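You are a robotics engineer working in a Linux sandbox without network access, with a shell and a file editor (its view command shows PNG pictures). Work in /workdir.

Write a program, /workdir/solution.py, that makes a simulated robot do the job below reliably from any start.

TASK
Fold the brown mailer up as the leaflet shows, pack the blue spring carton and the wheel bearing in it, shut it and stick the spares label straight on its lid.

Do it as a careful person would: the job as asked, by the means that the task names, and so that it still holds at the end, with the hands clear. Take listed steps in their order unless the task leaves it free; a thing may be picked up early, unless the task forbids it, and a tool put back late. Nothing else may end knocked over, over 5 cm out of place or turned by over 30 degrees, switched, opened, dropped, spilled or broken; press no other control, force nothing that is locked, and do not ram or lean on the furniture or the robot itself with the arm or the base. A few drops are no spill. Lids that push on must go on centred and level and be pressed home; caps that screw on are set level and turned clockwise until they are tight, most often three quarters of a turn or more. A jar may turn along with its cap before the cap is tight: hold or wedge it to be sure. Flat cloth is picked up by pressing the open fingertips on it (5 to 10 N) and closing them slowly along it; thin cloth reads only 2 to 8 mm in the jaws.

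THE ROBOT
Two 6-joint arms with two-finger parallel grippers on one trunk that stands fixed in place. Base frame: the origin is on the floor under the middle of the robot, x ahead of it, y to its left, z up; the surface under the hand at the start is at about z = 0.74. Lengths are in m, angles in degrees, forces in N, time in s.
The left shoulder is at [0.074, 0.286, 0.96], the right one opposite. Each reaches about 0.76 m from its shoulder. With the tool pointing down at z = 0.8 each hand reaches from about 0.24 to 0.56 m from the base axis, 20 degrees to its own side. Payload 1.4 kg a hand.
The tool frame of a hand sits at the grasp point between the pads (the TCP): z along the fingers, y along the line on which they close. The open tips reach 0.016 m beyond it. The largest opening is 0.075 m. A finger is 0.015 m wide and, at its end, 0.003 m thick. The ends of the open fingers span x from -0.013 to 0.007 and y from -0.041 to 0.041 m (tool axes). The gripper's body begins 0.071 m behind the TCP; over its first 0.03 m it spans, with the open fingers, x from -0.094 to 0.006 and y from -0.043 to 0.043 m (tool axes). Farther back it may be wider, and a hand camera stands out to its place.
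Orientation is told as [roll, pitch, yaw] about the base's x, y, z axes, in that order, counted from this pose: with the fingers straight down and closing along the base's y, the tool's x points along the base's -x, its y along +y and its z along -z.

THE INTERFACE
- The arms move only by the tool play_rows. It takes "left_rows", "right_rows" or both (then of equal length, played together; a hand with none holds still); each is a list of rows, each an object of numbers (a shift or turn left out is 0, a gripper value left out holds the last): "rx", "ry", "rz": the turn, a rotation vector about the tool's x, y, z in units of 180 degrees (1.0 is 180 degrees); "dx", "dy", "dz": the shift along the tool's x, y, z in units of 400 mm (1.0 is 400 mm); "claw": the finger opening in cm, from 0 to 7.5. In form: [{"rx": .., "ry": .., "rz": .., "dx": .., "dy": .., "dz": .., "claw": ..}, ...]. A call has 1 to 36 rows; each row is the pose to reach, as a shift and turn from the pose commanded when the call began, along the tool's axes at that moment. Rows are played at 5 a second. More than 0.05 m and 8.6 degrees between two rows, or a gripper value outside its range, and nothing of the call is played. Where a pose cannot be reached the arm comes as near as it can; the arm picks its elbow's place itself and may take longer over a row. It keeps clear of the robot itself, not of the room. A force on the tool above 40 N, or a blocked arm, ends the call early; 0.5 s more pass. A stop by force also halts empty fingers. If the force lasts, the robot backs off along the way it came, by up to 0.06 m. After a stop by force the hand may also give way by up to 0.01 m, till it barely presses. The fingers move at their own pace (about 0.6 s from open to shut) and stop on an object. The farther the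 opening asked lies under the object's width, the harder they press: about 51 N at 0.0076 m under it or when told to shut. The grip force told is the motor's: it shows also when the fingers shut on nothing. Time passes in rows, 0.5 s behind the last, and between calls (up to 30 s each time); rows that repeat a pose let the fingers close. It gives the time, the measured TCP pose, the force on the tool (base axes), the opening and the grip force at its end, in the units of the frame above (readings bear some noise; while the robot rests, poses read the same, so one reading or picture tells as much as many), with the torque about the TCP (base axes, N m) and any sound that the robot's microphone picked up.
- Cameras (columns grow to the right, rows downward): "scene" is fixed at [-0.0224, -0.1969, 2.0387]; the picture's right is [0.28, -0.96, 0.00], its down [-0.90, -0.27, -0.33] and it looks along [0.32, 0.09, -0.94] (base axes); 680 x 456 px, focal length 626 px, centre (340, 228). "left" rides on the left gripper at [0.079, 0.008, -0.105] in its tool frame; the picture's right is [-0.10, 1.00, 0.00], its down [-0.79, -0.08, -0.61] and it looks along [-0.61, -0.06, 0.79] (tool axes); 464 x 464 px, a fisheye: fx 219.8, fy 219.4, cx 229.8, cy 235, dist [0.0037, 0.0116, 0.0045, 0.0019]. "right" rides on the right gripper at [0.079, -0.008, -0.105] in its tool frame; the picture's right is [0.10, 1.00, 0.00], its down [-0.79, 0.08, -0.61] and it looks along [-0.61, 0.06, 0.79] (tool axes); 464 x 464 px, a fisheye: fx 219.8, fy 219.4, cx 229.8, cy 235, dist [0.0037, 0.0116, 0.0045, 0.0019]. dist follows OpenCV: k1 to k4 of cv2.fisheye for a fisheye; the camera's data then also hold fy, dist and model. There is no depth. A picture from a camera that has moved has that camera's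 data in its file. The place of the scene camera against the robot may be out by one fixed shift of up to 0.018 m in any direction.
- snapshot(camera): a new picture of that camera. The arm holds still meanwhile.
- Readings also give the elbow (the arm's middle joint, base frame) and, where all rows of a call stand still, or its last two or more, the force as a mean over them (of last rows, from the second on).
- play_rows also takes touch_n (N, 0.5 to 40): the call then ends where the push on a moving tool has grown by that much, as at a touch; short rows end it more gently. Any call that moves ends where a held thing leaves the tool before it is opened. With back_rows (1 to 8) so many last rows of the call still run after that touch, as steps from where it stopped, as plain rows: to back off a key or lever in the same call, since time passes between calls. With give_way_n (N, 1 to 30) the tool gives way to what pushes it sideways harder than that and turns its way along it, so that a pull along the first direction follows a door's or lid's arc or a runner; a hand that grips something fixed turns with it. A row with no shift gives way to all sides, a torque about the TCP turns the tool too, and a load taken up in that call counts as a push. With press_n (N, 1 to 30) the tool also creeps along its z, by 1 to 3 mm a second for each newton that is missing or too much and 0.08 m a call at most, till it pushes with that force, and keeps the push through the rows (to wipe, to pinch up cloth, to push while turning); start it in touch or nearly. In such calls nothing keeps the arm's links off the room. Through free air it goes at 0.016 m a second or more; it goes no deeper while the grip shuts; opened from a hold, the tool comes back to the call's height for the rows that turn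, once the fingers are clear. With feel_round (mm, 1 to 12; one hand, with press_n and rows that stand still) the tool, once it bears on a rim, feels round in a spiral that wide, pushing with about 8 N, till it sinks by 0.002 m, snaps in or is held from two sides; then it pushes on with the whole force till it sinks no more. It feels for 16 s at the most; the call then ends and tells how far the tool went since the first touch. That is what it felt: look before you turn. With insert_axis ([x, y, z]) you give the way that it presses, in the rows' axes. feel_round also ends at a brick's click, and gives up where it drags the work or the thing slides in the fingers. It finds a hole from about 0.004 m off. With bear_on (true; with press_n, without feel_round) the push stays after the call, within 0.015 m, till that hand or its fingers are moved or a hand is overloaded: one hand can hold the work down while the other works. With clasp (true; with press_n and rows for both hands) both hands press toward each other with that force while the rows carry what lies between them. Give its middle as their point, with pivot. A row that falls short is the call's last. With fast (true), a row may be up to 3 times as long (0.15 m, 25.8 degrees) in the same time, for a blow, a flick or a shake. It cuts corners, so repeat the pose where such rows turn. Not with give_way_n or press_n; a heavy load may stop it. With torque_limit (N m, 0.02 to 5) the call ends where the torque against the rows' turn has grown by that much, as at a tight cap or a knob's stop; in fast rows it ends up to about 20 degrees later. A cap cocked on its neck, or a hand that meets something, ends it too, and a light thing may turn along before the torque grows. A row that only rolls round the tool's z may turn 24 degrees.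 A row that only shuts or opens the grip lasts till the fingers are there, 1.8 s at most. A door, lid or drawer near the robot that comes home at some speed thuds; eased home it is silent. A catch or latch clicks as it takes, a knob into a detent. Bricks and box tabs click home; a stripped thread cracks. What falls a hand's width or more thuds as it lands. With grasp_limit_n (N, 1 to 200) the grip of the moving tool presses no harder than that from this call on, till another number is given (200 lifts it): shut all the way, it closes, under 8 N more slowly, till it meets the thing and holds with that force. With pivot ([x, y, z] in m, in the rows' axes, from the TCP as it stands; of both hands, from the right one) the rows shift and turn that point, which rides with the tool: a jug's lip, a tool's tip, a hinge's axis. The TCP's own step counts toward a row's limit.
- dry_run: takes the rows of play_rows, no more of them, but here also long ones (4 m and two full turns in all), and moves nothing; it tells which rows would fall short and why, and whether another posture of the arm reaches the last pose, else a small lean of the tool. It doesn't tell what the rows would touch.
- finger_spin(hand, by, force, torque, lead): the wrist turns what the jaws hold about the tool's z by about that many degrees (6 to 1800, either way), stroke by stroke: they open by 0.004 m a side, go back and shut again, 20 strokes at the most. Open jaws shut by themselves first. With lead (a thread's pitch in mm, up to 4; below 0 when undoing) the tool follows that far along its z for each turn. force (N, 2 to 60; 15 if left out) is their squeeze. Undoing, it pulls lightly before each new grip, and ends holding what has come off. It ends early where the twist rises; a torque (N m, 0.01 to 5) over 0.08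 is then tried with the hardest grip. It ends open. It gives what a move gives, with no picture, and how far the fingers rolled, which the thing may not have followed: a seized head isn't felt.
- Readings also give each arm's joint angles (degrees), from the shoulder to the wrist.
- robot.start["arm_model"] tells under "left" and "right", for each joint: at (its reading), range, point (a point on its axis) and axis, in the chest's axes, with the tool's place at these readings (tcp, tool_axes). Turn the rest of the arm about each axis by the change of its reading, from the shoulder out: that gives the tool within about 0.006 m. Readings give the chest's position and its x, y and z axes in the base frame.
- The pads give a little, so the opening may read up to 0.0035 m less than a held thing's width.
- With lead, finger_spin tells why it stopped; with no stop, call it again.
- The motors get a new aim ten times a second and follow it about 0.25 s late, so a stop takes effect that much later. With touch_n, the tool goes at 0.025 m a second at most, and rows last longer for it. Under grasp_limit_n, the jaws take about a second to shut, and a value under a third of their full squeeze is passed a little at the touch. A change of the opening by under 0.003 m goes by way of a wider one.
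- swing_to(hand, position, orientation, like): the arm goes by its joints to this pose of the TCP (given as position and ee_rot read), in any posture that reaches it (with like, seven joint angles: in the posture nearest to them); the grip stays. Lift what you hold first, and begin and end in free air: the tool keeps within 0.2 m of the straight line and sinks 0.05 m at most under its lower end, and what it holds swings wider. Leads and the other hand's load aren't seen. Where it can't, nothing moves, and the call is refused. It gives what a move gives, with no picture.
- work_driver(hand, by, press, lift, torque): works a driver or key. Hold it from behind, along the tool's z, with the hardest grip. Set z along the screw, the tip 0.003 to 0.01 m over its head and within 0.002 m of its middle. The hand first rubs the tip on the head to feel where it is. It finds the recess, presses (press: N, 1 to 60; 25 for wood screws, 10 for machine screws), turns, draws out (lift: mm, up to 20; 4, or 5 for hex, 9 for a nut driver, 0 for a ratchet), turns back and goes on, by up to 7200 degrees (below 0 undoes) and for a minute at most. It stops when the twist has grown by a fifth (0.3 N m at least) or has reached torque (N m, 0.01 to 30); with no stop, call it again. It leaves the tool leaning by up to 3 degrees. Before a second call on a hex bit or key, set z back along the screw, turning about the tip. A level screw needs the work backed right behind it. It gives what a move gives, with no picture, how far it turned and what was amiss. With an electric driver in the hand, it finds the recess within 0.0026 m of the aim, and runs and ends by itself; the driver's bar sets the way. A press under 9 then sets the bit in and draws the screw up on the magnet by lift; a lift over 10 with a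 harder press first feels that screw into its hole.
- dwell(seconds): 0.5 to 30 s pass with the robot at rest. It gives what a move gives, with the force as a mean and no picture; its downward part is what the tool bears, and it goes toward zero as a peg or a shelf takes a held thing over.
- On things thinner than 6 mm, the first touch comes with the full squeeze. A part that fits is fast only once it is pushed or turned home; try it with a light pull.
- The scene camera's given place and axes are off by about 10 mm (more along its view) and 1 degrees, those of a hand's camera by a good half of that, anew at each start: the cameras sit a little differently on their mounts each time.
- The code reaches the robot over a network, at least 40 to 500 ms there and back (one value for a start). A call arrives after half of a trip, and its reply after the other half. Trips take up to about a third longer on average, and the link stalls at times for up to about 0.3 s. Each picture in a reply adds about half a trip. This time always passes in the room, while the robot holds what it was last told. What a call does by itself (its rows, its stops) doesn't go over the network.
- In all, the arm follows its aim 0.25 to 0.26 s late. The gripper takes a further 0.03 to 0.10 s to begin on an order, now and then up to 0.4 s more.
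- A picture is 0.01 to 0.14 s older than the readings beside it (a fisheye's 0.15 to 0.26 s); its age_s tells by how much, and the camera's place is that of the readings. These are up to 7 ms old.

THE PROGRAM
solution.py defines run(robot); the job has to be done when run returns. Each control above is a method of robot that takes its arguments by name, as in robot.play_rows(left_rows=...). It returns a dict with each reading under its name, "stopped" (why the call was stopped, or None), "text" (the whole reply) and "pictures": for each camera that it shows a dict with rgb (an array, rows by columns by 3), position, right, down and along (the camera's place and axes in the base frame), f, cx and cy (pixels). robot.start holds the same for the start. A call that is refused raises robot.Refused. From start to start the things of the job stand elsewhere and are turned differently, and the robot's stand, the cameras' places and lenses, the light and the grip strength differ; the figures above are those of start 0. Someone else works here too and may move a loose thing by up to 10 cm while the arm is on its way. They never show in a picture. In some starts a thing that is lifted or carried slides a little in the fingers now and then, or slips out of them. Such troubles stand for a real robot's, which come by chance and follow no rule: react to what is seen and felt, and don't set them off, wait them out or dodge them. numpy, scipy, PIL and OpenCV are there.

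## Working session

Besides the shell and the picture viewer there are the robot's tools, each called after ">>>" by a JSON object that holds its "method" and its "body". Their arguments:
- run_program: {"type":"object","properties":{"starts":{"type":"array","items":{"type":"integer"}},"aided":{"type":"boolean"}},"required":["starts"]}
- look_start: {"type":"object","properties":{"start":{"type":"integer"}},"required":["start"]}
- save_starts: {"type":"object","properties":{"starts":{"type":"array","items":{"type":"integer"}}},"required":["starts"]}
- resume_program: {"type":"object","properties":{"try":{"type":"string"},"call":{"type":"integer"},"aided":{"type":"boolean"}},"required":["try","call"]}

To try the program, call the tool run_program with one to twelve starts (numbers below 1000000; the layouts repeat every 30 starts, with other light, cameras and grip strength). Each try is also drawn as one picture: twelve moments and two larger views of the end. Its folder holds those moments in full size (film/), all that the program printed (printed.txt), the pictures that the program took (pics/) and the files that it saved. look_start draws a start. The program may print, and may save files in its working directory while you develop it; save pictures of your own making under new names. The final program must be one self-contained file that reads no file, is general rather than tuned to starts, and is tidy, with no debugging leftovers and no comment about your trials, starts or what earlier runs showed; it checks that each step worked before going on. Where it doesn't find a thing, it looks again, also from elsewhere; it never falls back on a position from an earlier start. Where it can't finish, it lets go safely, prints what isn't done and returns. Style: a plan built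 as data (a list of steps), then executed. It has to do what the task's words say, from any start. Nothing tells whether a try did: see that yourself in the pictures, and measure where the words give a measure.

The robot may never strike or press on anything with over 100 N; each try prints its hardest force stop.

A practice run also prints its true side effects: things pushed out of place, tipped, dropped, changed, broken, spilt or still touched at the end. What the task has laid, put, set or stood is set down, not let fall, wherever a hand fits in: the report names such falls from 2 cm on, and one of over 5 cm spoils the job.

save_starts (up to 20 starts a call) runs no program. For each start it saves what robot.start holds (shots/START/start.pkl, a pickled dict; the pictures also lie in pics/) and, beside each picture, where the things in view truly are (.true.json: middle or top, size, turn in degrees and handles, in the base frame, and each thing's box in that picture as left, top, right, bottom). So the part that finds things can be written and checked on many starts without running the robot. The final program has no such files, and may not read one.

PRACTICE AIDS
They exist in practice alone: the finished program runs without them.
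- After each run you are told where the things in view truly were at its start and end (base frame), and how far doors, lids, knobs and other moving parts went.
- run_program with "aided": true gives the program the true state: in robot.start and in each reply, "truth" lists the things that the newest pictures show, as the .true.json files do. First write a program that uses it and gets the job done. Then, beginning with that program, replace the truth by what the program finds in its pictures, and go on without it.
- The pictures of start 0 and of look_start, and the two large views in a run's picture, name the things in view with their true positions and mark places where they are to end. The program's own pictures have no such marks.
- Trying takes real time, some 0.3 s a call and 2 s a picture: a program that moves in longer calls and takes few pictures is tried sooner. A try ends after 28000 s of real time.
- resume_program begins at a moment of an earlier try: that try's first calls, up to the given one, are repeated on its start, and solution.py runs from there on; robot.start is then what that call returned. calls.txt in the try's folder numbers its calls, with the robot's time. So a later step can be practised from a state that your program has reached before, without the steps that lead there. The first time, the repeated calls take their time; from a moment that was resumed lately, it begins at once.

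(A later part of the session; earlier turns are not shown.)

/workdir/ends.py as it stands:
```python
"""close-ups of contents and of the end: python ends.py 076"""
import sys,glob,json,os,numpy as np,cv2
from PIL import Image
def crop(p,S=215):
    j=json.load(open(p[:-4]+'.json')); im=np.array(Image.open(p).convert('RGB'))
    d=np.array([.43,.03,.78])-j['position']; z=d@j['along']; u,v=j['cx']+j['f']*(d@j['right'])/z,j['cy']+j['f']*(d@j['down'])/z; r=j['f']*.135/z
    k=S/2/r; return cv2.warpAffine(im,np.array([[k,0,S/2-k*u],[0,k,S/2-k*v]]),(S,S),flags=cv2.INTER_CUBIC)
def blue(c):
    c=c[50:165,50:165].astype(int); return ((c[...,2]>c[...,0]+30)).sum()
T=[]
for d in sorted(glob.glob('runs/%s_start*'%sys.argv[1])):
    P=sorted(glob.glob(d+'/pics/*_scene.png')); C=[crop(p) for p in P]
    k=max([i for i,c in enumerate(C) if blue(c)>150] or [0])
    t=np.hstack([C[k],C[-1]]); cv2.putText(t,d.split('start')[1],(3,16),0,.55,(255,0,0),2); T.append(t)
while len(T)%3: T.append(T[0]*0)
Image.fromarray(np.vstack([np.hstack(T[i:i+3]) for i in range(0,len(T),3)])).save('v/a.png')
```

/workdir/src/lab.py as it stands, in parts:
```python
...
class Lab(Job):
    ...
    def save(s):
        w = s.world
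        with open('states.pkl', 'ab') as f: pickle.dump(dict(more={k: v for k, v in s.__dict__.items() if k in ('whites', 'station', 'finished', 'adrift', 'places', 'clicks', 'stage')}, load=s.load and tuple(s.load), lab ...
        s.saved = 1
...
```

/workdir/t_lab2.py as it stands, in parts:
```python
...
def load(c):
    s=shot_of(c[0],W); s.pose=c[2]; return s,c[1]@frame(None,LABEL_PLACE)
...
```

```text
pick the front wall up
stand the front wall up
stand the back wall up
bring the right side within reach
fold the right front ear in
fold the right back ear in
crease the right side
roll the right wall over the ears
click the right wall's tabs home
bring the left side within reach
fold the left front ear in
fold the left back ear in
crease the left side
roll the left wall over the ears
click the left wall's tabs home
bring the mailer to where it can be shut
pack the carton
pack the bearing
see that both lie in the mailer
fold the lid's left wing in
bend the tuck flap
fold the lid's right wing in
shut the lid
take the label
lay the label on the lid
press the label down
see that the label sits straight
The mailer is packed, shut and labelled.

start 612: the program ran to its end; ended at 1143 s after 490 calls; force stops 0; side effects: none; picture: runs/079_start612/film.png
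truly, at the start (base frame, m): brown mailer middle [0.381, 0.05, 0.741], turned -73.0 degrees; blue spring carton middle [0.537, 0.291, 0.749], turned -148.0 degrees; brown mailer inside top [0.385, 0.051, 0.743], turned -73.0 degrees; wheel bearing middle [0.517, 0.412, 0.748], turned 125.0 degrees; spares label middle [0.581, -0.242, 0.815], turned -82.0 degrees; brown mailer right front ear middle [0.334, -0.084, 0.741], turned to -0.0 degrees (shut 90.0, open 0.0); brown mailer right outer wall middle [0.417, -0.067, 0.741], turned to -0.0 degrees (shut 90.0, open 0.0); brown mailer right wall top middle [0.427, -0.099, 0.741], turned to 0.0 degrees (shut 90.0, open 0.0); brown mailer front wall middle [0.299, 0.025, 0.741], turned to 0.0 degrees (shut 90.0, open 0.0); brown mailer right inner wall middle [0.436, -0.13, 0.741], turned to 0.0 degrees (shut 90.0, open 0.0); brown mailer left inner wall middle [0.326, 0.23, 0.741], turned to 0.0 degrees (shut 90.0, open 0.0); brown mailer right back ear middle [0.496, -0.035, 0.741], turned to 0.0 degrees (shut 90.0, open 0.0); brown mailer left wall top middle [0.336, 0.199, 0.741], turned to 0.0 degrees (shut 90.0, open 0.0); brown mailer left outer wall middle [0.345, 0.168, 0.741], turned to -0.0 degrees (shut 90.0, open 0.0); brown mailer left front ear middle [0.267, 0.136, 0.741], turned to -0.0 degrees (shut 90.0, open 0.0); brown mailer back wall middle [0.464, 0.075, 0.741], turned to -0.0 degrees (shut 90.0, open 0.0)
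truly, at the end (base frame, m): brown mailer middle [0.441, 0.025, 0.741], turned -83.0 degrees; spares label middle [0.446, 0.01, 0.8], turned -83.0 degrees; label feeder middle [0.619, -0.236, 0.777], turned -82.0 degrees; brown mailer left wall top middle [0.43, 0.115, 0.801], turned to 81.7 degrees (shut 90.0, open 0.0); brown mailer left outer wall middle [0.429, 0.118, 0.771], turned to 89.6 degrees (shut 90.0, open 0.0); brown mailer left inner wall middle [0.43, 0.111, 0.772], turned to 97.5 degrees (shut 90.0, open 0.0); brown mailer left back ear middle [0.46, 0.119, 0.769], turned to 89.5 degrees (shut 90.0, open 0.0); brown mailer left lid wing middle [0.431, 0.104, 0.777], turned to 98.2 degrees (shut 90.0, open 0.0)
truly, parts that move: brown mailer right front ear turns from 90 (shut) to 0 (open) degrees: -0 at the start, -17.2 to 166.1 on the way, 89.5 at the end; brown mailer right outer wall turns from 90 (shut) to 0 (open) degrees: -0 at the start, -0 to 90.6 on the way, 89.6 at the end; brown mailer right wall top turns from 90 (shut) to 0 (open) degrees: 0 at the start, 0 to 98.6 on the way, 82.4 at the end; brown mailer front wall turns from 90 (shut) to 0 (open) degrees: 0 at the start, 0 to 144.1 on the way, 86.3 at the end; brown mailer right inner wall turns from 90 (shut) to 0 (open) degrees: 0 at the start, 0 to 110.1 on the way, 96.9 at the end; brown mailer left inner wall turns from 90 (shut) to 0 (open) degrees: 0 at the start, 0 to 110.5 on the way, 97.5 at the end; brown mailer right back ear turns from 90 (shut) to 0 (open) degrees: 0 at the start, -1.3 to 172 on the way, 89.5 at the end; brown mailer left wall top turns from 90 (shut) to 0 (open) degrees: 0 at the start, -0.2 to 98.6 on the way, 81.7 at the end
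find the things
get the carton out of the way
get the bearing out of the way
push the blank within reach
pick the tuck flap up
draw the blank to where there is room
pick the front wall up
stand the front wall up
stand the back wall up
bring the right side within reach
fold the right front ear in
fold the right back ear in
crease the right side
roll the right wall over the ears
click the right wall's tabs home
bring the left side within reach
fold the left front ear in
fold the left back ear in
crease the left side
roll the left wall over the ears
click the left wall's tabs home
bring the mailer to where it can be shut
pack the carton
pack the bearing
see that both lie in the mailer
fold the lid's left wing in
bend the tuck flap
fold the lid's right wing in
shut the lid
take the label
lay the label on the lid
press the label down
see that the label sits straight
The mailer is packed, shut and labelled.

start 613: the program ran to its end; ended at 1162 s after 529 calls; force stops 0; side effects: none; picture: runs/079_start613/film.png
truly, at the start (base frame, m): brown mailer middle [0.319, -0.082, 0.741], turned -116.0 degrees; blue spring carton middle [0.434, 0.166, 0.749], turned -123.0 degrees; brown mailer inside top [0.322, -0.083, 0.743], turned -116.0 degrees; wheel bearing middle [0.299, 0.234, 0.748], turned -103.0 degrees; spares label middle [0.384, -0.402, 0.815], turned -92.0 degrees; brown mailer left front ear middle [0.294, 0.059, 0.741], turned to -0.0 degrees (shut 90.0, open 0.0); brown mailer left wall top middle [0.388, 0.058, 0.741], turned to 0.0 degrees (shut 90.0, open 0.0); brown mailer left outer wall middle [0.373, 0.028, 0.741], turned to -0.0 degrees (shut 90.0, open 0.0); brown mailer left inner wall middle [0.402, 0.087,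 0.741], turned to 0.0 degrees (shut 90.0, open 0.0); brown mailer front wall middle [0.242, -0.043, 0.741], turned to 0.0 degrees (shut 90.0, open 0.0); brown mailer left back ear middle [0.446, -0.017, 0.741], turned to 0.0 degrees (shut 90.0, open 0.0); brown mailer right outer wall middle [0.264, -0.192, 0.741], turned to -0.0 degrees (shut 90.0, open 0.0); brown mailer right wall top middle [0.249, -0.221, 0.741], turned to 0.0 degrees (shut 90.0, open 0.0); brown mailer right back ear middle [0.343, -0.222, 0.741], turned to 0.0 degrees (shut 90.0, open 0.0); brown mailer right inner wall middle [0.235, -0.25, 0.741], turned to 0.0 degrees (shut 90.0, open 0.0); brown mailer right front ear middle [0.192, -0.147, 0.741], turned to -0.0 degrees (shut 90.0, open 0.0)
truly, at the end (base frame, m): brown mailer middle [0.433, 0.034, 0.741], turned -80.0 degrees; spares label middle [0.431, 0.013, 0.8], turned -81.0 degrees; label feeder middle [0.422, -0.403, 0.777], turned -92.0 degrees; brown mailer left wall top middle [0.418, 0.123, 0.801], turned to 82.6 degrees (shut 90.0, open 0.0); brown mailer left outer wall middle [0.417, 0.126, 0.771], turned to 89.6 degrees (shut 90.0, open 0.0); brown mailer left inner wall middle [0.418, 0.119, 0.772], turned to 96.6 degrees (shut 90.0, open 0.0); brown mailer left back ear middle [0.448, 0.128, 0.769], turned to 89.5 degrees (shut 90.0, open 0.0); brown mailer left lid wing middle [0.42, 0.11, 0.777], turned to 101.9 degrees (shut 90.0, open 0.0)
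truly, parts that move: brown mailer left front ear turns from 90 (shut) to 0 (open) degrees: -0 at the start, -16 to 169.8 on the way, 89.5 at the end; brown mailer left wall top turns from 90 (shut) to 0 (open) degrees: 0 at the start, 0 to 98 on the way, 82.6 at the end; brown mailer left outer wall turns from 90 (shut) to 0 (open) degrees: -0 at the start, -0 to 90.6 on the way, 89.6 at the end; brown mailer left inner wall turns from 90 (shut) to 0 (open) degrees: 0 at the start, 0 to 111.5 on the way, 96.6 at the end; brown mailer front wall turns from 90 (shut) to 0 (open) degrees: 0 at the start, 0 to 143.7 on the way, 86 at the end; brown mailer left back ear turns from 90 (shut) to 0 (open) degrees: 0 at the start, -5 to 171.6 on the way, 89.5 at the end; brown mailer right outer wall turns from 90 (shut) to 0 (open) degrees: -0 at the start, -0 to 90.6 on the way, 89.6 at the end; brown mailer right wall top turns from 90 (shut) to 0 (open) degrees: 0 at the start, -0.1 to 98.7 on the way, 81.8 at the end
find the things
get the carton out of the way
get the bearing out of the way
push the blank within reach
pick the tuck flap up
draw the blank to where there is room
pick the front wall up
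stand the front wall up
stand the back wall up
Trouble while trying to stand the back wall up: there is no room to raise the back wall
push the blank within reach
draw the blank to where there is room
stand the back wall up
bring the right side within reach
fold the right front ear in
fold the right back ear in
crease the right side
roll the right wall over the ears
click the right wall's tabs home
bring the left side within reach
fold the left front ear in
fold the left back ear in
crease the left side
roll the left wall over the ears
click the left wall's tabs home
bring the mailer to where it can be shut
pack the carton
pack the bearing
see that both lie in the mailer
fold the lid's left wing in
bend the tuck flap
fold the lid's right wing in
shut the lid
take the label
lay the label on the lid
press the label down
see that the label sits straight
The mailer is packed, shut and labelled.

start 614: the program ran to its end; ended at 1157 s after 554 calls; force stops 0; side effects: none; picture: runs/079_start614/film.png
truly, at the start (base frame, m): brown mailer middle [0.488, 0.017, 0.741], turned 119.0 degrees; blue spring carton middle [0.307, 0.464, 0.749], turned -5.0 degrees; brown mailer inside top [0.484, 0.015, 0.743], turned 119.0 degrees; wheel bearing middle [0.454, 0.263, 0.748], turned -157.0 degrees; spares label middle [0.346, -0.347, 0.815], turned -118.0 degrees; brown mailer lid middle [0.339, -0.066, 0.741], turned to -0.0 degrees (shut 90.0, open 0.0); brown mailer tuck flap middle [0.268, -0.105, 0.741], turned to -0.0 degrees (shut 90.0, open 0.0); brown mailer left lid wing middle [0.388, -0.157, 0.741], turned to 0.0 degrees (shut 90.0, open 0.0); brown mailer back wall middle [0.412, -0.025, 0.741], turned to -0.0 degrees (shut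 90.0, open 0.0); brown mailer right lid wing middle [0.288, 0.025, 0.741], turned to 0.0 degrees (shut 90.0, open 0.0); brown mailer left back ear middle [0.469, -0.125, 0.741], turned to 0.0 degrees (shut 90.0, open 0.0); brown mailer right back ear middle [0.358, 0.076, 0.741], turned to 0.0 degrees (shut 90.0, open 0.0); brown mailer right inner wall middle [0.397, 0.181, 0.741], turned to 0.0 degrees (shut 90.0, open 0.0); brown mailer right wall top middle [0.413, 0.153, 0.741], turned to 0.0 degrees (shut 90.0, open 0.0); brown mailer left outer wall middle [0.547, -0.091, 0.741], turned to -0.0 degrees (shut 90.0, open 0.0); brown mailer right outer wall middle [0.429, 0.124, 0.741], turned to -0.0 degrees (shut 90.0, open 0.0)
truly, at the end (base frame, m): brown mailer inside top [0.437, 0.017, 0.743], turned -86.0 degrees; spares label middle [0.434, -0.002, 0.8], turned -85.0 degrees; label feeder middle [0.38, -0.365, 0.777], turned -118.0 degrees; brown mailer left wall top middle [0.427, 0.107, 0.801], turned to 82.5 degrees (shut 90.0, open 0.0); brown mailer left outer wall middle [0.426, 0.11, 0.771], turned to 89.6 degrees (shut 90.0, open 0.0); brown mailer left inner wall middle [0.427, 0.103, 0.772], turned to 96.8 degrees (shut 90.0, open 0.0); brown mailer left lid wing middle [0.428, 0.096, 0.777], turned to 97.6 degrees (shut 90.0, open 0.0)
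truly, parts that move: brown mailer lid turns from 90 (shut) to 0 (open) degrees: -0 at the start, -2.8 to 91.1 on the way, 91.1 at the end; brown mailer tuck flap turns from 90 (shut) to 0 (open) degrees: -0 at the start, -0 to 116.1 on the way, 88.4 at the end; brown mailer left lid wing turns from 90 (shut) to 0 (open) degrees: 0 at the start, 0 to 162.9 on the way, 97.6 at the end; brown mailer back wall turns from 90 (shut) to 0 (open) degrees: -0 at the start, -0.1 to 138 on the way, 91.3 at the end; brown mailer right lid wing turns from 90 (shut) to 0 (open) degrees: 0 at the start, 0 to 169.3 on the way, 99.4 at the end; brown mailer left back ear turns from 90 (shut) to 0 (open) degrees: 0 at the start, -4.9 to 172 on the way, 89.5 at the end; brown mailer right back ear turns from 90 (shut) to 0 (open) degrees: 0 at the start, -1.3 to 172 on the way, 89.5 at the end; brown mailer right inner wall turns from 90 (shut) to 0 (open) degrees: 0 at the start, 0 to 110.4 on the way, 98.6 at the end
find the things
get the carton out of the way
get the bearing out of the way
push the blank within reach
pick the tuck flap up
draw the blank to where there is room
pick the front wall up
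Trouble while trying to pick the front wall up: the right hand can't get to its place
pick the front wall up
stand the front wall up
stand the back wall up
bring the right side within reach
fold the right front ear in
fold the right back ear in
crease the right side
roll the right wall over the ears
click the right wall's tabs home
bring the left side within reach
fold the left front ear in
fold the left back ear in
crease the left side
roll the left wall over the ears
click the left wall's tabs home
bring the mailer to where it can be shut
pack the carton
pack the bearing
see that both lie in the mailer
fold the lid's left wing in
bend the tuck flap
fold the lid's right wing in
shut the lid
take the label
lay the label on the lid
press the label down
see that the label sits straight
The mailer is packed, shut and labelled.

start 615: the program ran to its end; ended at 1053 s after 504 calls; force stops 1, the hardest at 40 N; side effects: none; picture: runs/079_start615/film.png
truly, at the start (base frame, m): brown mailer middle [0.446, -0.049, 0.741], turned -59.0 degrees; blue spring carton middle [0.511, 0.268, 0.749], turned -79.0 degrees; brown mailer inside top [0.449, -0.047, 0.743], turned -59.0 degrees; wheel bearing middle [0.426, 0.336, 0.748], turned -114.0 degrees; spares label middle [0.518, -0.362, 0.815], turned -66.0 degrees; brown mailer left inner wall middle [0.349, 0.113, 0.741], turned to 0.0 degrees (shut 90.0, open 0.0); brown mailer left wall top middle [0.366, 0.085, 0.741], turned to 0.0 degrees (shut 90.0, open 0.0); brown mailer left outer wall middle [0.383, 0.057, 0.741], turned to -0.0 degrees (shut 90.0, open 0.0); brown mailer left front ear middle [0.314, 0.006, 0.741], turned to -0.0 degrees (shut 90.0, open 0.0); brown mailer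 front wall middle [0.373, -0.093, 0.741], turned to 0.0 degrees (shut 90.0, open 0.0); brown mailer left back ear middle [0.459, 0.093, 0.741], turned to 0.0 degrees (shut 90.0, open 0.0); brown mailer right front ear middle [0.433, -0.191, 0.741], turned to -0.0 degrees (shut 90.0, open 0.0); brown mailer left lid wing middle [0.539, 0.129, 0.741], turned to 0.0 degrees (shut 90.0, open 0.0); brown mailer right outer wall middle [0.51, -0.154, 0.741], turned to -0.0 degrees (shut 90.0, open 0.0); brown mailer back wall middle [0.52, -0.004, 0.741], turned to -0.0 degrees (shut 90.0, open 0.0); brown mailer right wall top middle [0.526, -0.182, 0.741], turned to 0.0 degrees (shut 90.0, open 0.0)
truly, at the end (base frame, m): brown mailer middle [0.445, 0.03, 0.741], turned -76.0 degrees; spares label middle [0.447, 0.012, 0.8], turned -75.0 degrees; label feeder middle [0.553, -0.346, 0.777], turned -66.0 degrees; brown mailer left wall top middle [0.423, 0.117, 0.801], turned to 82.0 degrees (shut 90.0, open 0.0); brown mailer left outer wall middle [0.422, 0.12, 0.771], turned to 89.6 degrees (shut 90.0, open 0.0); brown mailer left inner wall middle [0.424, 0.113, 0.772], turned to 97.2 degrees (shut 90.0, open 0.0); brown mailer left lid wing middle [0.426, 0.105, 0.777], turned to 101.3 degrees (shut 90.0, open 0.0)
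truly, parts that move: brown mailer left inner wall turns from 90 (shut) to 0 (open) degrees: 0 at the start, -0.1 to 110 on the way, 97.2 at the end; brown mailer left wall top turns from 90 (shut) to 0 (open) degrees: 0 at the start, -0.1 to 98.6 on the way, 82 at the end; brown mailer left outer wall turns from 90 (shut) to 0 (open) degrees: -0 at the start, -0.6 to 90.6 on the way, 89.6 at the end; brown mailer left front ear turns from 90 (shut) to 0 (open) degrees: -0 at the start, -21.5 to 165.4 on the way, 89.5 at the end; brown mailer front wall turns from 90 (shut) to 0 (open) degrees: 0 at the start, 0 to 145.7 on the way, 85.9 at the end; brown mailer left back ear turns from 90 (shut) to 0 (open) degrees: 0 at the start, -6.1 to 171.9 on the way, 89.5 at the end; brown mailer right front ear turns from 90 (shut) to 0 (open) degrees: -0 at the start, -21.5 to 162.5 on the way, 89.5 at the end; brown mailer left lid wing turns from 90 (shut) to 0 (open) degrees: 0 at the start, 0 to 169.4 on the way, 101.3 at the end
find the things
get the carton out of the way
get the bearing out of the way
push the blank within reach
pick the tuck flap up
draw the blank to where there is room
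pick the front wall up
stand the front wall up
stand the back wall up
bring the right side within reach
fold the right front ear in
fold the right back ear in
crease the right side
roll the right wall over the ears
click the right wall's tabs home
bring the left side within reach
fold the left front ear in
fold the left back ear in
crease the left side
roll the left wall over the ears
click the left wall's tabs home
bring the mailer to where it can be shut
pack the carton
pack the bearing
Trouble while trying to pack the bearing: the bearing has moved
pack the bearing
see that both lie in the mailer
fold the lid's left wing in
bend the tuck flap
fold the lid's right wing in
shut the lid
take the label
lay the label on the lid
press the label down
see that the label sits straight
The mailer is packed, shut and labelled.

start 616: the program ran to its end; ended at 1026 s after 494 calls; force stops 0; side effects: none; picture: runs/079_start616/film.png
truly, at the start (base frame, m): brown mailer middle [0.338, -0.066, 0.741], turned -71.0 degrees; blue spring carton middle [0.562, 0.229, 0.749], turned 172.0 degrees; brown mailer inside top [0.342, -0.065, 0.743], turned -71.0 degrees; wheel bearing middle [0.51, 0.359, 0.748], turned 78.0 degrees; spares label middle [0.376, -0.373, 0.815], turned -108.0 degrees; brown mailer left inner wall middle [0.278, 0.112, 0.741], turned to 0.0 degrees (shut 90.0, open 0.0); brown mailer left back ear middle [0.382, 0.07, 0.741], turned to 0.0 degrees (shut 90.0, open 0.0); brown mailer left wall top middle [0.288, 0.081, 0.741], turned to 0.0 degrees (shut 90.0, open 0.0); brown mailer left outer wall middle [0.299, 0.05, 0.741], turned to -0.0 degrees (shut 90.0, open 0.0); brown mailer left lid wing middle [0.467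, 0.087, 0.741], turned to 0.0 degrees (shut 90.0, open 0.0); brown mailer front wall middle [0.257, -0.094, 0.741], turned to 0.0 degrees (shut 90.0, open 0.0); brown mailer left front ear middle [0.221, 0.015, 0.741], turned to -0.0 degrees (shut 90.0, open 0.0); brown mailer right front ear middle [0.295, -0.202, 0.741], turned to -0.0 degrees (shut 90.0, open 0.0); brown mailer back wall middle [0.42, -0.039, 0.741], turned to -0.0 degrees (shut 90.0, open 0.0); brown mailer right outer wall middle [0.378, -0.183, 0.741], turned to -0.0 degrees (shut 90.0, open 0.0); brown mailer lid middle [0.5, -0.011, 0.741], turned to -0.0 degrees (shut 90.0, open 0.0)
truly, at the end (base frame, m): brown mailer middle [0.438, 0.029, 0.741], turned -85.0 degrees; spares label middle [0.434, 0.009, 0.8], turned -87.0 degrees; label feeder middle [0.412, -0.384, 0.777], turned -108.0 degrees; brown mailer left wall top middle [0.43, 0.119, 0.801], turned to 82.0 degrees (shut 90.0, open 0.0); brown mailer left outer wall middle [0.43, 0.122, 0.771], turned to 89.6 degrees (shut 90.0, open 0.0); brown mailer left inner wall middle [0.431, 0.115, 0.772], turned to 97.2 degrees (shut 90.0, open 0.0); brown mailer left back ear middle [0.461, 0.121, 0.769], turned to 89.5 degrees (shut 90.0, open 0.0); brown mailer left lid wing middle [0.432, 0.107, 0.777], turned to 99.8 degrees (shut 90.0, open 0.0)
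truly, parts that move: brown mailer left inner wall turns from 90 (shut) to 0 (open) degrees: 0 at the start, 0 to 110.9 on the way, 97.2 at the end; brown mailer left back ear turns from 90 (shut) to 0 (open) degrees: 0 at the start, -5.6 to 172 on the way, 89.5 at the end; brown mailer left wall top turns from 90 (shut) to 0 (open) degrees: 0 at the start, 0 to 98.1 on the way, 82 at the end; brown mailer left outer wall turns from 90 (shut) to 0 (open) degrees: -0 at the start, -0 to 90.6 on the way, 89.6 at the end; brown mailer left lid wing turns from 90 (shut) to 0 (open) degrees: 0 at the start, 0 to 166.4 on the way, 99.8 at the end; brown mailer front wall turns from 90 (shut) to 0 (open) degrees: 0 at the start, -0.1 to 145.5 on the way, 86.2 at the end; brown mailer left front ear turns from 90 (shut) to 0 (open) degrees: -0 at the start, -21 to 172 on the way, 89.5 at the end; brown mailer right front ear turns from 90 (shut) to 0 (open) degrees: -0 at the start, -21 to 163.3 on the way, 89.5 at the end
find the things
get the carton out of the way
get the bearing out of the way
push the blank within reach
pick the tuck flap up
draw the blank to where there is room
pick the front wall up
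stand the front wall up
stand the back wall up
bring the right side within reach
fold the right front ear in
fold the right back ear in
crease the right side
roll the right wall over the ears
click the right wall's tabs home
bring the left side within reach
fold the left front ear in
fold the left back ear in
crease the left side
roll the left wall over the ears
click the left wall's tabs home
bring the mailer to where it can be shut
pack the carton
pack the bearing
see that both lie in the mailer
fold the lid's left wing in
bend the tuck flap
fold the lid's right wing in
shut the lid
take the label
lay the label on the lid
press the label down
see that the label sits straight
The mailer is packed, shut and labelled.

start 617: the program ran to its end; ended at 1225 s after 523 calls; force stops 0; side effects: none; picture: runs/079_start617/film.png
truly, at the start (base frame, m): brown mailer middle [0.394, -0.019, 0.741], turned -112.0 degrees; blue spring carton middle [0.547, 0.258, 0.749], turned 174.0 degrees; brown mailer inside top [0.398, -0.021, 0.743], turned -112.0 degrees; wheel bearing middle [0.384, 0.38, 0.748], turned 13.0 degrees; spares label middle [0.322, -0.323, 0.815], turned -96.0 degrees; brown mailer left front ear middle [0.358, 0.119, 0.741], turned to -0.0 degrees (shut 90.0, open 0.0); brown mailer right front ear middle [0.272, -0.094, 0.741], turned to -0.0 degrees (shut 90.0, open 0.0); brown mailer front wall middle [0.314, 0.013, 0.741], turned to 0.0 degrees (shut 90.0, open 0.0); brown mailer right outer wall middle [0.348, -0.133, 0.741], turned to -0.0 degrees (shut 90.0, open 0.0); brown mailer right wall top middle [0.336, -0.164, 0.741], turned to 0.0 degrees (shut 90.0, open 0.0); brown mailer left outer wall middle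 [0.44, 0.095, 0.741], turned to -0.0 degrees (shut 90.0, open 0.0); brown mailer right inner wall middle [0.324, -0.194, 0.741], turned to 0.0 degrees (shut 90.0, open 0.0); brown mailer left wall top middle [0.452, 0.125, 0.741], turned to 0.0 degrees (shut 90.0, open 0.0); brown mailer left inner wall middle [0.464, 0.155, 0.741], turned to 0.0 degrees (shut 90.0, open 0.0); brown mailer right back ear middle [0.43, -0.157, 0.741], turned to 0.0 degrees (shut 90.0, open 0.0); brown mailer left back ear middle [0.515, 0.056, 0.741], turned to 0.0 degrees (shut 90.0, open 0.0)
truly, at the end (base frame, m): brown mailer middle [0.429, 0.036, 0.741], turned -83.0 degrees; spares label middle [0.428, 0.022, 0.8], turned -80.0 degrees; label feeder middle [0.36, -0.327, 0.777], turned -95.0 degrees; brown mailer left wall top middle [0.417, 0.126, 0.801], turned to 81.7 degrees (shut 90.0, open 0.0); brown mailer left outer wall middle [0.417, 0.129, 0.771], turned to 89.6 degrees (shut 90.0, open 0.0); brown mailer left inner wall middle [0.418, 0.122, 0.772], turned to 97.5 degrees (shut 90.0, open 0.0); brown mailer left back ear middle [0.448, 0.13, 0.769], turned to 89.5 degrees (shut 90.0, open 0.0); brown mailer left lid wing middle [0.419, 0.115, 0.777], turned to 98.3 degrees (shut 90.0, open 0.0)
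truly, parts that move: brown mailer left front ear turns from 90 (shut) to 0 (open) degrees: -0 at the start, -19.7 to 172 on the way, 89.5 at the end; brown mailer right front ear turns from 90 (shut) to 0 (open) degrees: -0 at the start, -19.7 to 169.4 on the way, 89.5 at the end; brown mailer front wall turns from 90 (shut) to 0 (open) degrees: 0 at the start, 0 to 145 on the way, 86 at the end; brown mailer right outer wall turns from 90 (shut) to 0 (open) degrees: -0 at the start, -0 to 90.6 on the way, 89.6 at the end; brown mailer right wall top turns from 90 (shut) to 0 (open) degrees: 0 at the start, -0.1 to 98.4 on the way, 82 at the end; brown mailer left outer wall turns from 90 (shut) to 0 (open) degrees: -0 at the start, -0.1 to 90.7 on the way, 89.6 at the end; brown mailer right inner wall turns from 90 (shut) to 0 (open) degrees: 0 at the start, 0 to 110.7 on the way, 97.2 at the end; brown mailer left wall top turns from 90 (shut) to 0 (open) degrees: 0 at the start, -0.1 to 98 on the way, 81.7 at the end
find the things
get the carton out of the way
get the bearing out of the way
push the blank within reach
pick the tuck flap up
draw the blank to where there is room
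pick the front wall up
stand the front wall up
stand the back wall up
Trouble while trying to stand the back wall up: there is no room to raise the back wall
draw the blank to where there is room
stand the back wall up
bring the right side within reach
fold the right front ear in
fold the right back ear in
crease the right side
roll the right wall over the ears
click the right wall's tabs home
bring the left side within reach
fold the left front ear in
fold the left back ear in
crease the left side
roll the left wall over the ears
click the left wall's tabs home
bring the mailer to where it can be shut
pack the carton
pack the bearing
see that both lie in the mailer
fold the lid's left wing in
bend the tuck flap
fold the lid's right wing in
shut the lid
take the label
lay the label on the lid
press the label down
see that the label sits straight
The mailer is packed, shut and labelled.

start 618: the program ran to its end; ended at 1039 s after 497 calls; force stops 0; side effects: none; picture: runs/079_start618/film.png
truly, at the start (base frame, m): brown mailer middle [0.495, 0.038, 0.741], turned 42.0 degrees; blue spring carton middle [0.55, 0.482, 0.749], turned 146.0 degrees; brown mailer inside top [0.493, 0.041, 0.743], turned 42.0 degrees; wheel bearing middle [0.516, 0.337, 0.748], turned 46.0 degrees; spares label middle [0.425, -0.215, 0.815], turned -93.0 degrees; brown mailer tuck flap middle [0.328, 0.225, 0.741], turned to -0.0 degrees (shut 90.0, open 0.0); brown mailer left inner wall middle [0.355, -0.088, 0.741], turned to 0.0 degrees (shut 90.0, open 0.0); brown mailer left back ear middle [0.353, 0.024, 0.741], turned to 0.0 degrees (shut 90.0, open 0.0); brown mailer lid middle [0.382, 0.165, 0.741], turned to -0.0 degrees (shut 90.0,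 open 0.0); brown mailer right lid wing middle [0.459, 0.234, 0.741], turned to 0.0 degrees (shut 90.0, open 0.0); brown mailer left wall top middle [0.379, -0.066, 0.741], turned to 0.0 degrees (shut 90.0, open 0.0); brown mailer left outer wall middle [0.404, -0.044, 0.741], turned to -0.0 degrees (shut 90.0, open 0.0); brown mailer left lid wing middle [0.304, 0.097, 0.741], turned to 0.0 degrees (shut 90.0, open 0.0); brown mailer back wall middle [0.438, 0.102, 0.741], turned to -0.0 degrees (shut 90.0, open 0.0); brown mailer right back ear middle [0.525, 0.177, 0.741], turned to 0.0 degrees (shut 90.0, open 0.0); brown mailer left front ear middle [0.466, -0.102, 0.741], turned to -0.0 degrees (shut 90.0, open 0.0)
truly, at the end (base frame, m): brown mailer middle [0.42, 0.021, 0.741], turned -83.0 degrees; spares label middle [0.419, 0.001, 0.8], turned -84.0 degrees; label feeder middle [0.463, -0.217, 0.777], turned -93.0 degrees; brown mailer left wall top middle [0.409, 0.111, 0.801], turned to 81.6 degrees (shut 90.0, open 0.0); brown mailer left outer wall middle [0.408, 0.114, 0.771], turned to 89.6 degrees (shut 90.0, open 0.0); brown mailer left inner wall middle [0.409, 0.107, 0.772], turned to 97.6 degrees (shut 90.0, open 0.0); brown mailer left lid wing middle [0.411, 0.099, 0.777], turned to 99.7 degrees (shut 90.0, open 0.0)
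truly, parts that move: brown mailer tuck flap turns from 90 (shut) to 0 (open) degrees: -0 at the start, -0 to 116.1 on the way, 88.4 at the end; brown mailer left inner wall turns from 90 (shut) to 0 (open) degrees: 0 at the start, 0 to 111.1 on the way, 97.6 at the end; brown mailer left back ear turns from 90 (shut) to 0 (open) degrees: 0 at the start, -4.9 to 171.6 on the way, 89.5 at the end; brown mailer lid turns from 90 (shut) to 0 (open) degrees: -0 at the start, -1.8 to 91.1 on the way, 91.1 at the end; brown mailer right lid wing turns from 90 (shut) to 0 (open) degrees: 0 at the start, 0 to 166.5 on the way, 99.6 at the end; brown mailer left wall top turns from 90 (shut) to 0 (open) degrees: 0 at the start, -0.1 to 97.7 on the way, 81.6 at the end; brown mailer left outer wall turns from 90 (shut) to 0 (open) degrees: -0 at the start, -0.7 to 90.7 on the way, 89.6 at the end; brown mailer left lid wing turns from 90 (shut) to 0 (open) degrees: 0 at the start, 0 to 166.4 on the way, 99.7 at the end
find the things
get the carton out of the way
get the bearing out of the way
Trouble while trying to get the bearing out of the way: the bearing isn't in the hand
get the bearing out of the way
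push the blank within reach
pick the tuck flap up
draw the blank to where there is room
pick the front wall up
stand the front wall up
stand the back wall up
bring the right side within reach
fold the right front ear in
fold the right back ear in
crease the right side
roll the right wall over the ears
click the right wall's tabs home
bring the left side within reach
fold the left front ear in
fold the left back ear in
crease the left side
roll the left wall over the ears
click the left wall's tabs home
bring the mailer to where it can be shut
pack the carton
pack the bearing
see that both lie in the mailer
fold the lid's left wing in
bend the tuck flap
fold the lid's right wing in
shut the lid
take the label
lay the label on the lid
press the label down
see that the label sits straight
The mailer is packed, shut and labelled.

start 619: the program ran to its end; ended at 1239 s after 497 calls; force stops 0; side effects: none; picture: runs/079_start619/film.png
truly, at the start (base frame, m): brown mailer middle [0.534, -0.096, 0.741], turned 43.0 degrees; blue spring carton middle [0.558, 0.287, 0.749], turned 6.0 degrees; brown mailer inside top [0.531, -0.093, 0.743], turned 43.0 degrees; wheel bearing middle [0.449, 0.18, 0.748], turned 139.0 degrees; spares label middle [0.551, -0.451, 0.815], turned -101.0 degrees; brown mailer tuck flap middle [0.363, 0.088, 0.741], turned to -0.0 degrees (shut 90.0, open 0.0); brown mailer left lid wing middle [0.341, -0.041, 0.741], turned to 0.0 degrees (shut 90.0, open 0.0); brown mailer left back ear middle [0.392, -0.112, 0.741], turned to 0.0 degrees (shut 90.0, open 0.0); brown mailer lid middle [0.418, 0.029, 0.741], turned to -0.0 degrees (shut 90.0, open 0.0); brown mailer left inner wall middle [0.396, -0.224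, 0.741], turned to 0.0 degrees (shut 90.0, open 0.0); brown mailer left wall top middle [0.419, -0.202, 0.741], turned to 0.0 degrees (shut 90.0, open 0.0); brown mailer left outer wall middle [0.444, -0.18, 0.741], turned to -0.0 degrees (shut 90.0, open 0.0); brown mailer back wall middle [0.475, -0.033, 0.741], turned to -0.0 degrees (shut 90.0, open 0.0); brown mailer right lid wing middle [0.494, 0.1, 0.741], turned to 0.0 degrees (shut 90.0, open 0.0); brown mailer left front ear middle [0.507, -0.236, 0.741], turned to -0.0 degrees (shut 90.0, open 0.0); brown mailer right back ear middle [0.561, 0.044, 0.741], turned to 0.0 degrees (shut 90.0, open 0.0)
truly, at the end (base frame, m): brown mailer middle [0.438, 0.03, 0.741], turned -79.0 degrees; spares label middle [0.441, 0.013, 0.8], turned -79.0 degrees; label feeder middle [0.588, -0.459, 0.777], turned -101.0 degrees; brown mailer left wall top middle [0.421, 0.118, 0.801], turned to 81.6 degrees (shut 90.0, open 0.0); brown mailer left outer wall middle [0.421, 0.122, 0.771], turned to 89.6 degrees (shut 90.0, open 0.0); brown mailer left inner wall middle [0.422, 0.115, 0.772], turned to 97.6 degrees (shut 90.0, open 0.0); brown mailer left back ear middle [0.452, 0.124, 0.769], turned to 89.5 degrees (shut 90.0, open 0.0); brown mailer left lid wing middle [0.424, 0.106, 0.777], turned to 102.9 degrees (shut 90.0, open 0.0)
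truly, parts that move: brown mailer tuck flap turns from 90 (shut) to 0 (open) degrees: -0 at the start, -0 to 115.7 on the way, 88.4 at the end; brown mailer left lid wing turns from 90 (shut) to 0 (open) degrees: 0 at the start, 0 to 172 on the way, 102.9 at the end; brown mailer left back ear turns from 90 (shut) to 0 (open) degrees: 0 at the start, -4.1 to 172 on the way, 89.5 at the end; brown mailer lid turns from 90 (shut) to 0 (open) degrees: -0 at the start, -1.3 to 91.1 on the way, 91.1 at the end; brown mailer left inner wall turns from 90 (shut) to 0 (open) degrees: 0 at the start, 0 to 110.5 on the way, 97.6 at the end; brown mailer left wall top turns from 90 (shut) to 0 (open) degrees: 0 at the start, 0 to 96.6 on the way, 81.6 at the end; brown mailer left outer wall turns from 90 (shut) to 0 (open) degrees: -0 at the start, -0 to 90.8 on the way, 89.6 at the end; brown mailer back wall turns from 90 (shut) to 0 (open) degrees: -0 at the start, -0.1 to 137.4 on the way, 91.3 at the end
find the things
get the carton out of the way
get the bearing out of the way
push the blank within reach
pick the tuck flap up
draw the blank to where there is room
pick the front wall up
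stand the front wall up
stand the back wall up
Trouble while trying to stand the back wall up: there is no room to raise the back wall
draw the blank to where there is room
stand the back wall up
bring the right side within reach
fold the right front ear in
fold the right back ear in
crease the right side
roll the right wall over the ears
click the right wall's tabs home
bring the left side within reach
fold the left front ear in
fold the left back ear in
crease the left side
roll the left wall over the ears
click the left wall's tabs home
bring the mailer to where it can be shut
pack the carton
pack the bearing
Trouble while trying to pack the bearing: the bearing isn't in the hand
pack the bearing
see that both lie in the mailer
fold the lid's left wing in
bend the tuck flap
fold the lid's right wing in
shut the lid
take the label
lay the label on the lid
press the label down
see that the label sits straight
The mailer is packed, shut and labelled.

start 620: the program ran to its end; ended at 1295 s after 541 calls; force stops 0; side effects: none; picture: runs/079_start620/film.png
truly, at the start (base frame, m): brown mailer middle [0.418, 0.165, 0.741], turned -157.0 degrees; blue spring carton middle [0.464, 0.473, 0.749], turned 132.0 degrees; brown mailer inside top [0.42, 0.161, 0.743], turned -157.0 degrees; wheel bearing middle [0.494, 0.353, 0.748], turned 177.0 degrees; spares label middle [0.48, -0.234, 0.815], turned -106.0 degrees; brown mailer right back ear middle [0.346, 0.041, 0.741], turned to 0.0 degrees (shut 90.0, open 0.0); brown mailer right inner wall middle [0.245, 0.09, 0.741], turned to -0.0 degrees (shut 90.0, open 0.0); brown mailer right wall top middle [0.275, 0.103, 0.741], turned to -0.0 degrees (shut 90.0, open 0.0); brown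 mailer right lid wing middle [0.391, -0.034, 0.741], turned to 0.0 degrees (shut 90.0, open 0.0); brown mailer right outer wall middle [0.305, 0.116, 0.741], turned to -0.0 degrees (shut 90.0, open 0.0); brown mailer back wall middle [0.452, 0.085, 0.741], turned to -0.0 degrees (shut 90.0, open 0.0); brown mailer right front ear middle [0.279, 0.197, 0.741], turned to -0.0 degrees (shut 90.0, open 0.0); brown mailer lid middle [0.486, 0.008, 0.741], turned to -0.0 degrees (shut 90.0, open 0.0); brown mailer tuck flap middle [0.518, -0.066, 0.741], turned to -0.0 degrees (shut 90.0, open 0.0); brown mailer front wall middle [0.384, 0.243, 0.741], turned to 0.0 degrees (shut 90.0, open 0.0); brown mailer left lid wing middle [0.581, 0.048, 0.741], turned to 0.0 degrees (shut 90.0, open 0.0)
truly, at the end (base frame, m): brown mailer middle [0.417, 0.025, 0.741], turned -85.0 degrees; spares label middle [0.419, 0.007, 0.8], turned -84.0 degrees; label feeder middle [0.516, -0.245, 0.777], turned -106.0 degrees; brown mailer left wall top middle [0.409, 0.115, 0.801], turned to 82.1 degrees (shut 90.0, open 0.0); brown mailer left outer wall middle [0.408, 0.118, 0.771], turned to 89.6 degrees (shut 90.0, open 0.0); brown mailer left inner wall middle [0.409, 0.111, 0.772], turned to 97.2 degrees (shut 90.0, open 0.0); brown mailer left lid wing middle [0.41, 0.102, 0.777], turned to 103.1 degrees (shut 90.0, open 0.0)
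truly, parts that move: brown mailer right back ear turns from 90 (shut) to 0 (open) degrees: 0 at the start, -1.1 to 172 on the way, 89.5 at the end; brown mailer right inner wall turns from 90 (shut) to 0 (open) degrees: -0 at the start, -0.1 to 110.6 on the way, 98.3 at the end; brown mailer right wall top turns from 90 (shut) to 0 (open) degrees: -0 at the start, -0.2 to 98.4 on the way, 80.9 at the end; brown mailer right lid wing turns from 90 (shut) to 0 (open) degrees: 0 at the start, 0 to 169.4 on the way, 98.4 at the end; brown mailer right outer wall turns from 90 (shut) to 0 (open) degrees: -0 at the start, -0 to 90.6 on the way, 89.6 at the end; brown mailer back wall turns from 90 (shut) to 0 (open) degrees: -0 at the start, -0.1 to 137.1 on the way, 91.3 at the end; brown mailer right front ear turns from 90 (shut) to 0 (open) degrees: -0 at the start, -15.8 to 169 on the way, 89.5 at the end; brown mailer lid turns from 90 (shut) to 0 (open) degrees: -0 at the start, -2.2 to 91.1 on the way, 91.1 at the end
find the things
get the carton out of the way
get the bearing out of the way
Trouble while trying to get the bearing out of the way: the bearing isn't in the hand
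get the bearing out of the way
push the blank within reach
pick the tuck flap up
draw the blank to where there is room
pick the front wall up
stand the front wall up
stand the back wall up
Trouble while trying to stand the back wall up: there is no room to raise the back wall
get the carton out of the way
draw the blank to where there is room
stand the back wall up
bring the right side within reach
fold the right front ear in
fold the right back ear in
crease the right side
roll the right wall over the ears
click the right wall's tabs home
bring the left side within reach
fold the left front ear in
fold the left back ear in
crease the left side
roll the left wall over the ears
click the left wall's tabs home
bring the mailer to where it can be shut
pack the carton
pack the bearing
see that both lie in the mailer
fold the lid's left wing in
bend the tuck flap
fold the lid's right wing in
shut the lid
take the label
lay the label on the lid
press the label down
see that the label sits straight
The mailer is packed, shut and labelled.
```

```bash
cd /workdir && cp solution.py old/final_079.py && cp -r src old/src_079; python ends.py 079; python t_lab.py 079 | cut -c1-170
```

```text
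079_start605 fit 0.99 end x  -3.0 y  -4.1 a   1.1 agr 1.00 | 491_l 0.81 x   0.5 y  -5.0 a  -0.3 agr 0.56
079_start610 fit 0.99 end x  -4.0 y   2.6 a   0.3 agr 1.00 | 496_l 0.85 x  -3.3 y   3.6 a   1.3 agr 0.67
079_start611 fit 0.98 end x  -3.2 y   0.4 a  -0.3 agr 0.99 | 484_l 0.83 x  -1.2 y   3.0 a   0.8 agr 0.66
079_start612 fit 0.98 end x  -1.0 y   1.7 a  -0.3 agr 0.98 | 503_l 0.77 x  -2.3 y   2.2 a  -0.5 agr 0.70
079_start613 fit 0.98 end x   3.4 y  -8.1 a  -0.8 agr 0.91 | 542_l 0.79 x   0.6 y  -4.9 a  -2.6 agr 0.57
079_start614 fit 0.98 end x   0.9 y  -1.6 a  -0.3 agr 0.99 | 552_r 0.85 x  -5.7 y   0.1 a  -3.6 agr 0.74 | 566_r 0.86 x   3.6 y  -1.2 a   1.3 agr 0.73
079_start615 fit 0.97 end x   0.8 y  -2.9 a   1.1 agr 0.99 | 515_l 0.82 x   3.3 y  -1.6 a   4.3 agr 0.63
079_start616 fit 0.97 end x   3.7 y  -5.7 a  -1.6 agr 0.99 | 504_l 0.63 x   5.7 y  -4.8 a  -1.9 agr 0.62
079_start617 fit 0.97 end x  -3.4 y  -3.0 a   2.3 agr 1.00 | 536_l 0.76 x   1.9 y  -2.3 a   1.3 agr 0.64
079_start618 fit 0.99 end x   2.5 y  -4.1 a  -1.6 agr 0.97 | 507_l 0.82 x   3.3 y  -2.6 a  -0.7 agr 0.65
079_start619 fit 0.99 end x   2.0 y  -0.9 a   1.6 agr 0.97 | 510_l 0.73 x  -8.5 y   6.9 a   0.5 agr 0.65
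079_start620 fit 0.97 end x   0.9 y   0.7 a   0.3 agr 1.00 | 554_l 0.87 x   1.5 y   0.4 a   1.9 agr 0.68
```

View /workdir/v/a.png

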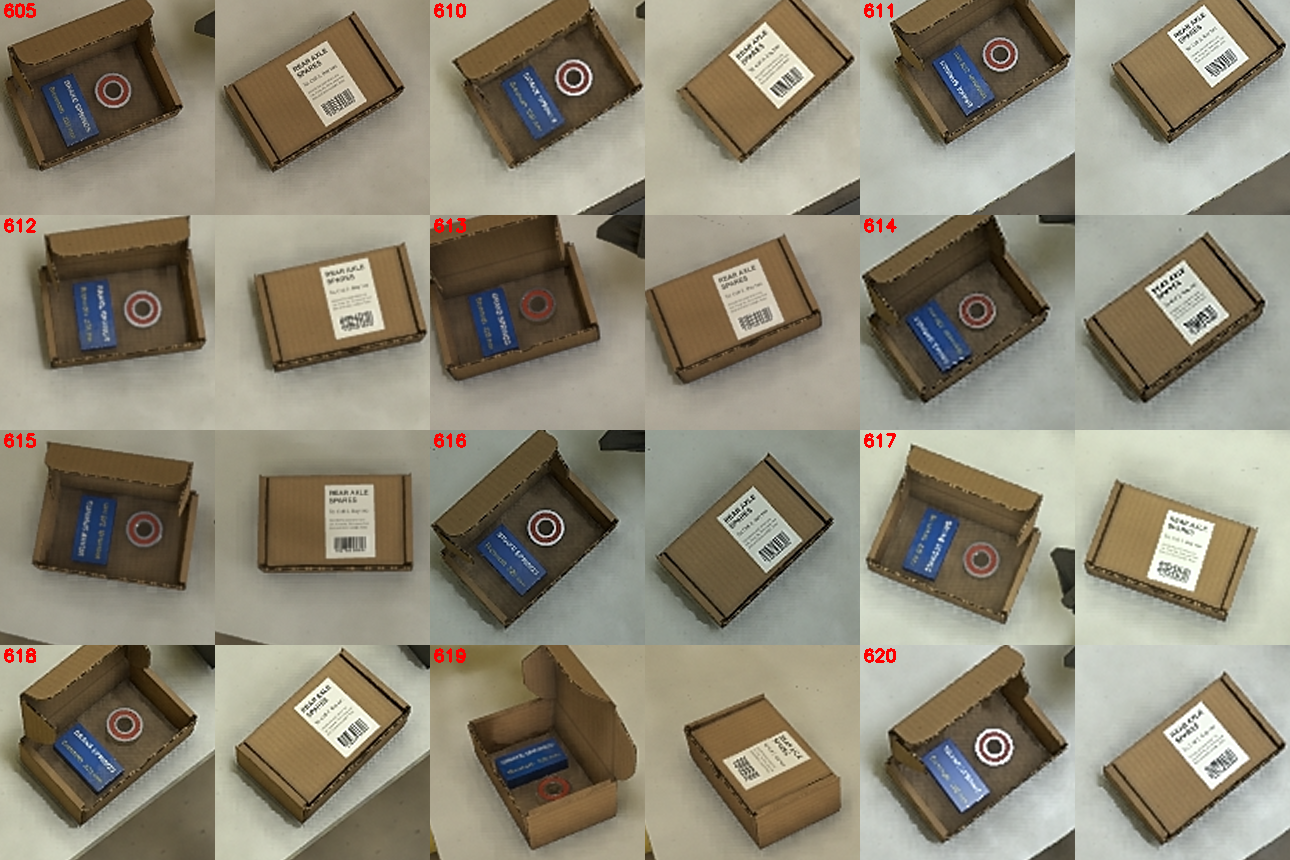

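```bash
cd /workdir && grep -n "isn't in the hand" -B32 -A6 solution.py | cut -c1-170 | head -75; python - <<'E'
import glob,json,numpy as np
from PIL import Image
import cv2
for n in (618,619,620):
    d='runs/079_start%d'%n; out=[]
    for p in sorted(glob.glob(d+'/pics/*_scene.png')):
        j=json.load(open(p[:-4]+'.json')); im=cv2.GaussianBlur(np.array(Image.open(p).convert('RGB')).astype('f4'),(0,0),.7)+4
        m=(np.log(im[...,0]/im[...,1])>.55)&(im[...,0]>70)
        v,u=np.nonzero(m); ray=np.array(j['along'])+np.outer((u-j['cx'])/j['f'],j['right'])+np.outer((v-j['cy'])/j['f'],j['down'])
        P=np.array(j['position'])+ray*((.757-j['position'][2])/ray[:,2:]); P=P[(P[:,0]>.18)&(P[:,0]<.68)&(P[:,1]>-.1)&(P[:,1]<.62)]
        if len(P)>8:
            c=np.median(P,0)[:2].round(2)
            if not out or np.abs(out[-1][1]-c).max()>.011: out.append((p.split('/')[-1][:3],c))
    print(n,[(a,*map(float,b)) for a,b in out])
    print('  ',' '.join(p.split('/')[-1][:5] for p in sorted(glob.glob(d+'/pics/*.png')) if (n!=619 and int(p.split('/')[-1][:3])<75) or (n==619 and 340<int(p.split('/')[-1][:3])<410)))
E
```

```text
2180-        yaw = heading(grip @ frame(DOWN))
2181-        places = (frame(turn(UP, np.degrees(np.angle(planar(points[k] - shoulder))) + swivel - yaw), points[k])
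2182-                  for k in np.argsort(-worth)[:600] if worth[k] > -1 for swivel in (0, -30))
2183-        with self.without(name):
2184-            return need(self.choose(places, judge, 0.02), f"there is no free place for the {name}")
2185-
2186-    def take(self, name, grip):
2187-        """Lift an item with the left hand."""
2188-        self.arrive("left", lambda: Spot(raised(self.things[name].pose, 55) @ grip, claw=0.074), name)
2189-        pose = self.things.pop(name).pose
2190-        self.move("left", [Spot(raised(pose, 35) @ grip), Spot(pose @ grip)], 0.008, rest=2)
2191-        self.move("left", [Spot(pose @ grip, claw=0)], rest=5, grasp_limit_n=ITEM_SQUEEZE)
2192-        self.load = Load(name, grip, pose)
2193-        self.move("left", [self.shifted("left", CARRY_HEIGHT)], 0.015)
2194-        self.check_load()
2195-
2196-    def bring(self, pose):
2197-        """Carry the held item to a pose, and see there how it sits in the fingers."""
2198-        name, grip, _ = self.load
2199-        arrived = self.travel("left", Spot(pose @ grip))
2200-        self.check_load()
2201-        if not arrived:
2202-            raise Fail(f"the {name} can't be brought to its place")
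2203-        shot = self.look("left")
2204-        found = locate(shot, LOOKS[name], self.tool("left") @ inverse(grip), 0.025, 20)
2205-        if found.agreement > 0.75 and found.score > 0.35:
2206-            self.load = self.load._replace(grip=inverse(found.pose) @ self.tool("left"))
2207-
2208-    def check_load(self):
2209-        name = self.load.name
2210-        if abs(self.gap("left") - ITEMS[name][1]) > 0.008:
2211-            self.load = None
2212:            raise Fail(f"the {name} isn't in the hand")
2213-
2214-    def set_down(self, pose):
2215-        """Lower the held item onto a place and open the fingers a little."""
2216-        name, grip, _ = self.load
2217-        self.check_load()
2218-        self.move("left", [Spot(raised(pose, 12) @ grip)], 0.015, rest=0)
618 [('000', 0.55, 0.34), ('202', 0.56, 0.58), ('386', 0.46, -0.0), ('396', 0.44, -0.02)]
   000_l 000_r 000_s 004_s 005_l 007_l 010_l 012_l 014_l 017_r 019_r 022_r 024_r 026_r 029_s 030_l 031_r 034_l 041_l 047_l 049_l 058_s 060_l 067_l 073_l
619 [('004', 0.44, 0.15), ('392', 0.45, -0.01), ('429', 0.43, -0.02)]
   343_l 348_l 350_l 357_l 358_s 360_s 362_l 370_s 371_s 372_s 374_l 376_l 378_l 383_l 385_l 391_l 392_s 394_s 397_r 402_s 404_l
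620 [('252', 0.36, 0.6)]
   000_l 000_r 000_s 004_s 005_l 007_l 010_l 012_l 015_l 017_r 020_r 022_r 025_r 027_r 030_s 031_l 032_r 035_l 044_s 046_l 053_l 059_l 062_l 068_l 071_l
```

```bash
cd /workdir && python - <<'E'
from PIL import Image
import cv2,numpy as np
def m(L,out,cols,S=330):
    T=[]
    for p in L:
        im=np.array(Image.open(p).convert('RGB'))
        im=cv2.resize(im,(S,S),interpolation=cv2.INTER_AREA)
        cv2.putText(im,p.split('start')[1].replace('/pics/',' ')[:-4],(3,16),0,.55,(255,0,0),2); T.append(im)
    Image.fromarray(np.vstack([np.hstack(T[i:i+cols]) for i in range(0,len(T),cols)])).save(out)
f=lambda n,*a:['runs/079_start%d/pics/%s.png'%(n,x) for x in a]
m(f(618,'049_left','058_scene','060_left','067_left')+f(619,'362_left','371_scene','374_left','376_left')+f(620,'046_left','053_left','059_left','062_left'),'v/a.png',4)
E
sed -n 44,60p runs/079_start618/calls.txt | tr '\n' ';'; echo; sed -n 338,358p runs/079_start619/calls.txt | tr '\n' ';'
```

```text
44 68.4 s play_rows;45 69.2 s swing_to;46 71.2 s play_rows;47 71.3 s snapshot;48 74.3 s play_rows;49 74.4 s snapshot;50 77.2 s play_rows;51 80.2 s play_rows;52 81.6 s play_rows;53 83.8 s play_rows;54 83.9 s snapshot;55 85.2 s play_rows;56 87.2 s play_rows;57 88.6 s play_rows;58 90.2 s play_rows;59 90.3 s snapshot;60 108.5 s play_rows;
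338 861.0 s play_rows;339 864.0 s play_rows;340 864.4 s snapshot;341 867.9 s play_rows;342 868.5 s snapshot;343 870.7 s play_rows;344 872.5 s play_rows;345 874.9 s play_rows;346 876.7 s play_rows;347 879.3 s play_rows;348 879.7 s snapshot;349 880.5 s snapshot;350 885.5 s play_rows;351 886.0 s snapshot;352 887.5 s swing_to;353 893.5 s play_rows;354 894.0 s snapshot;355 896.5 s play_rows;356 898.9 s play_rows;357 900.5 s play_rows;358 902.0 s play_rows;
```

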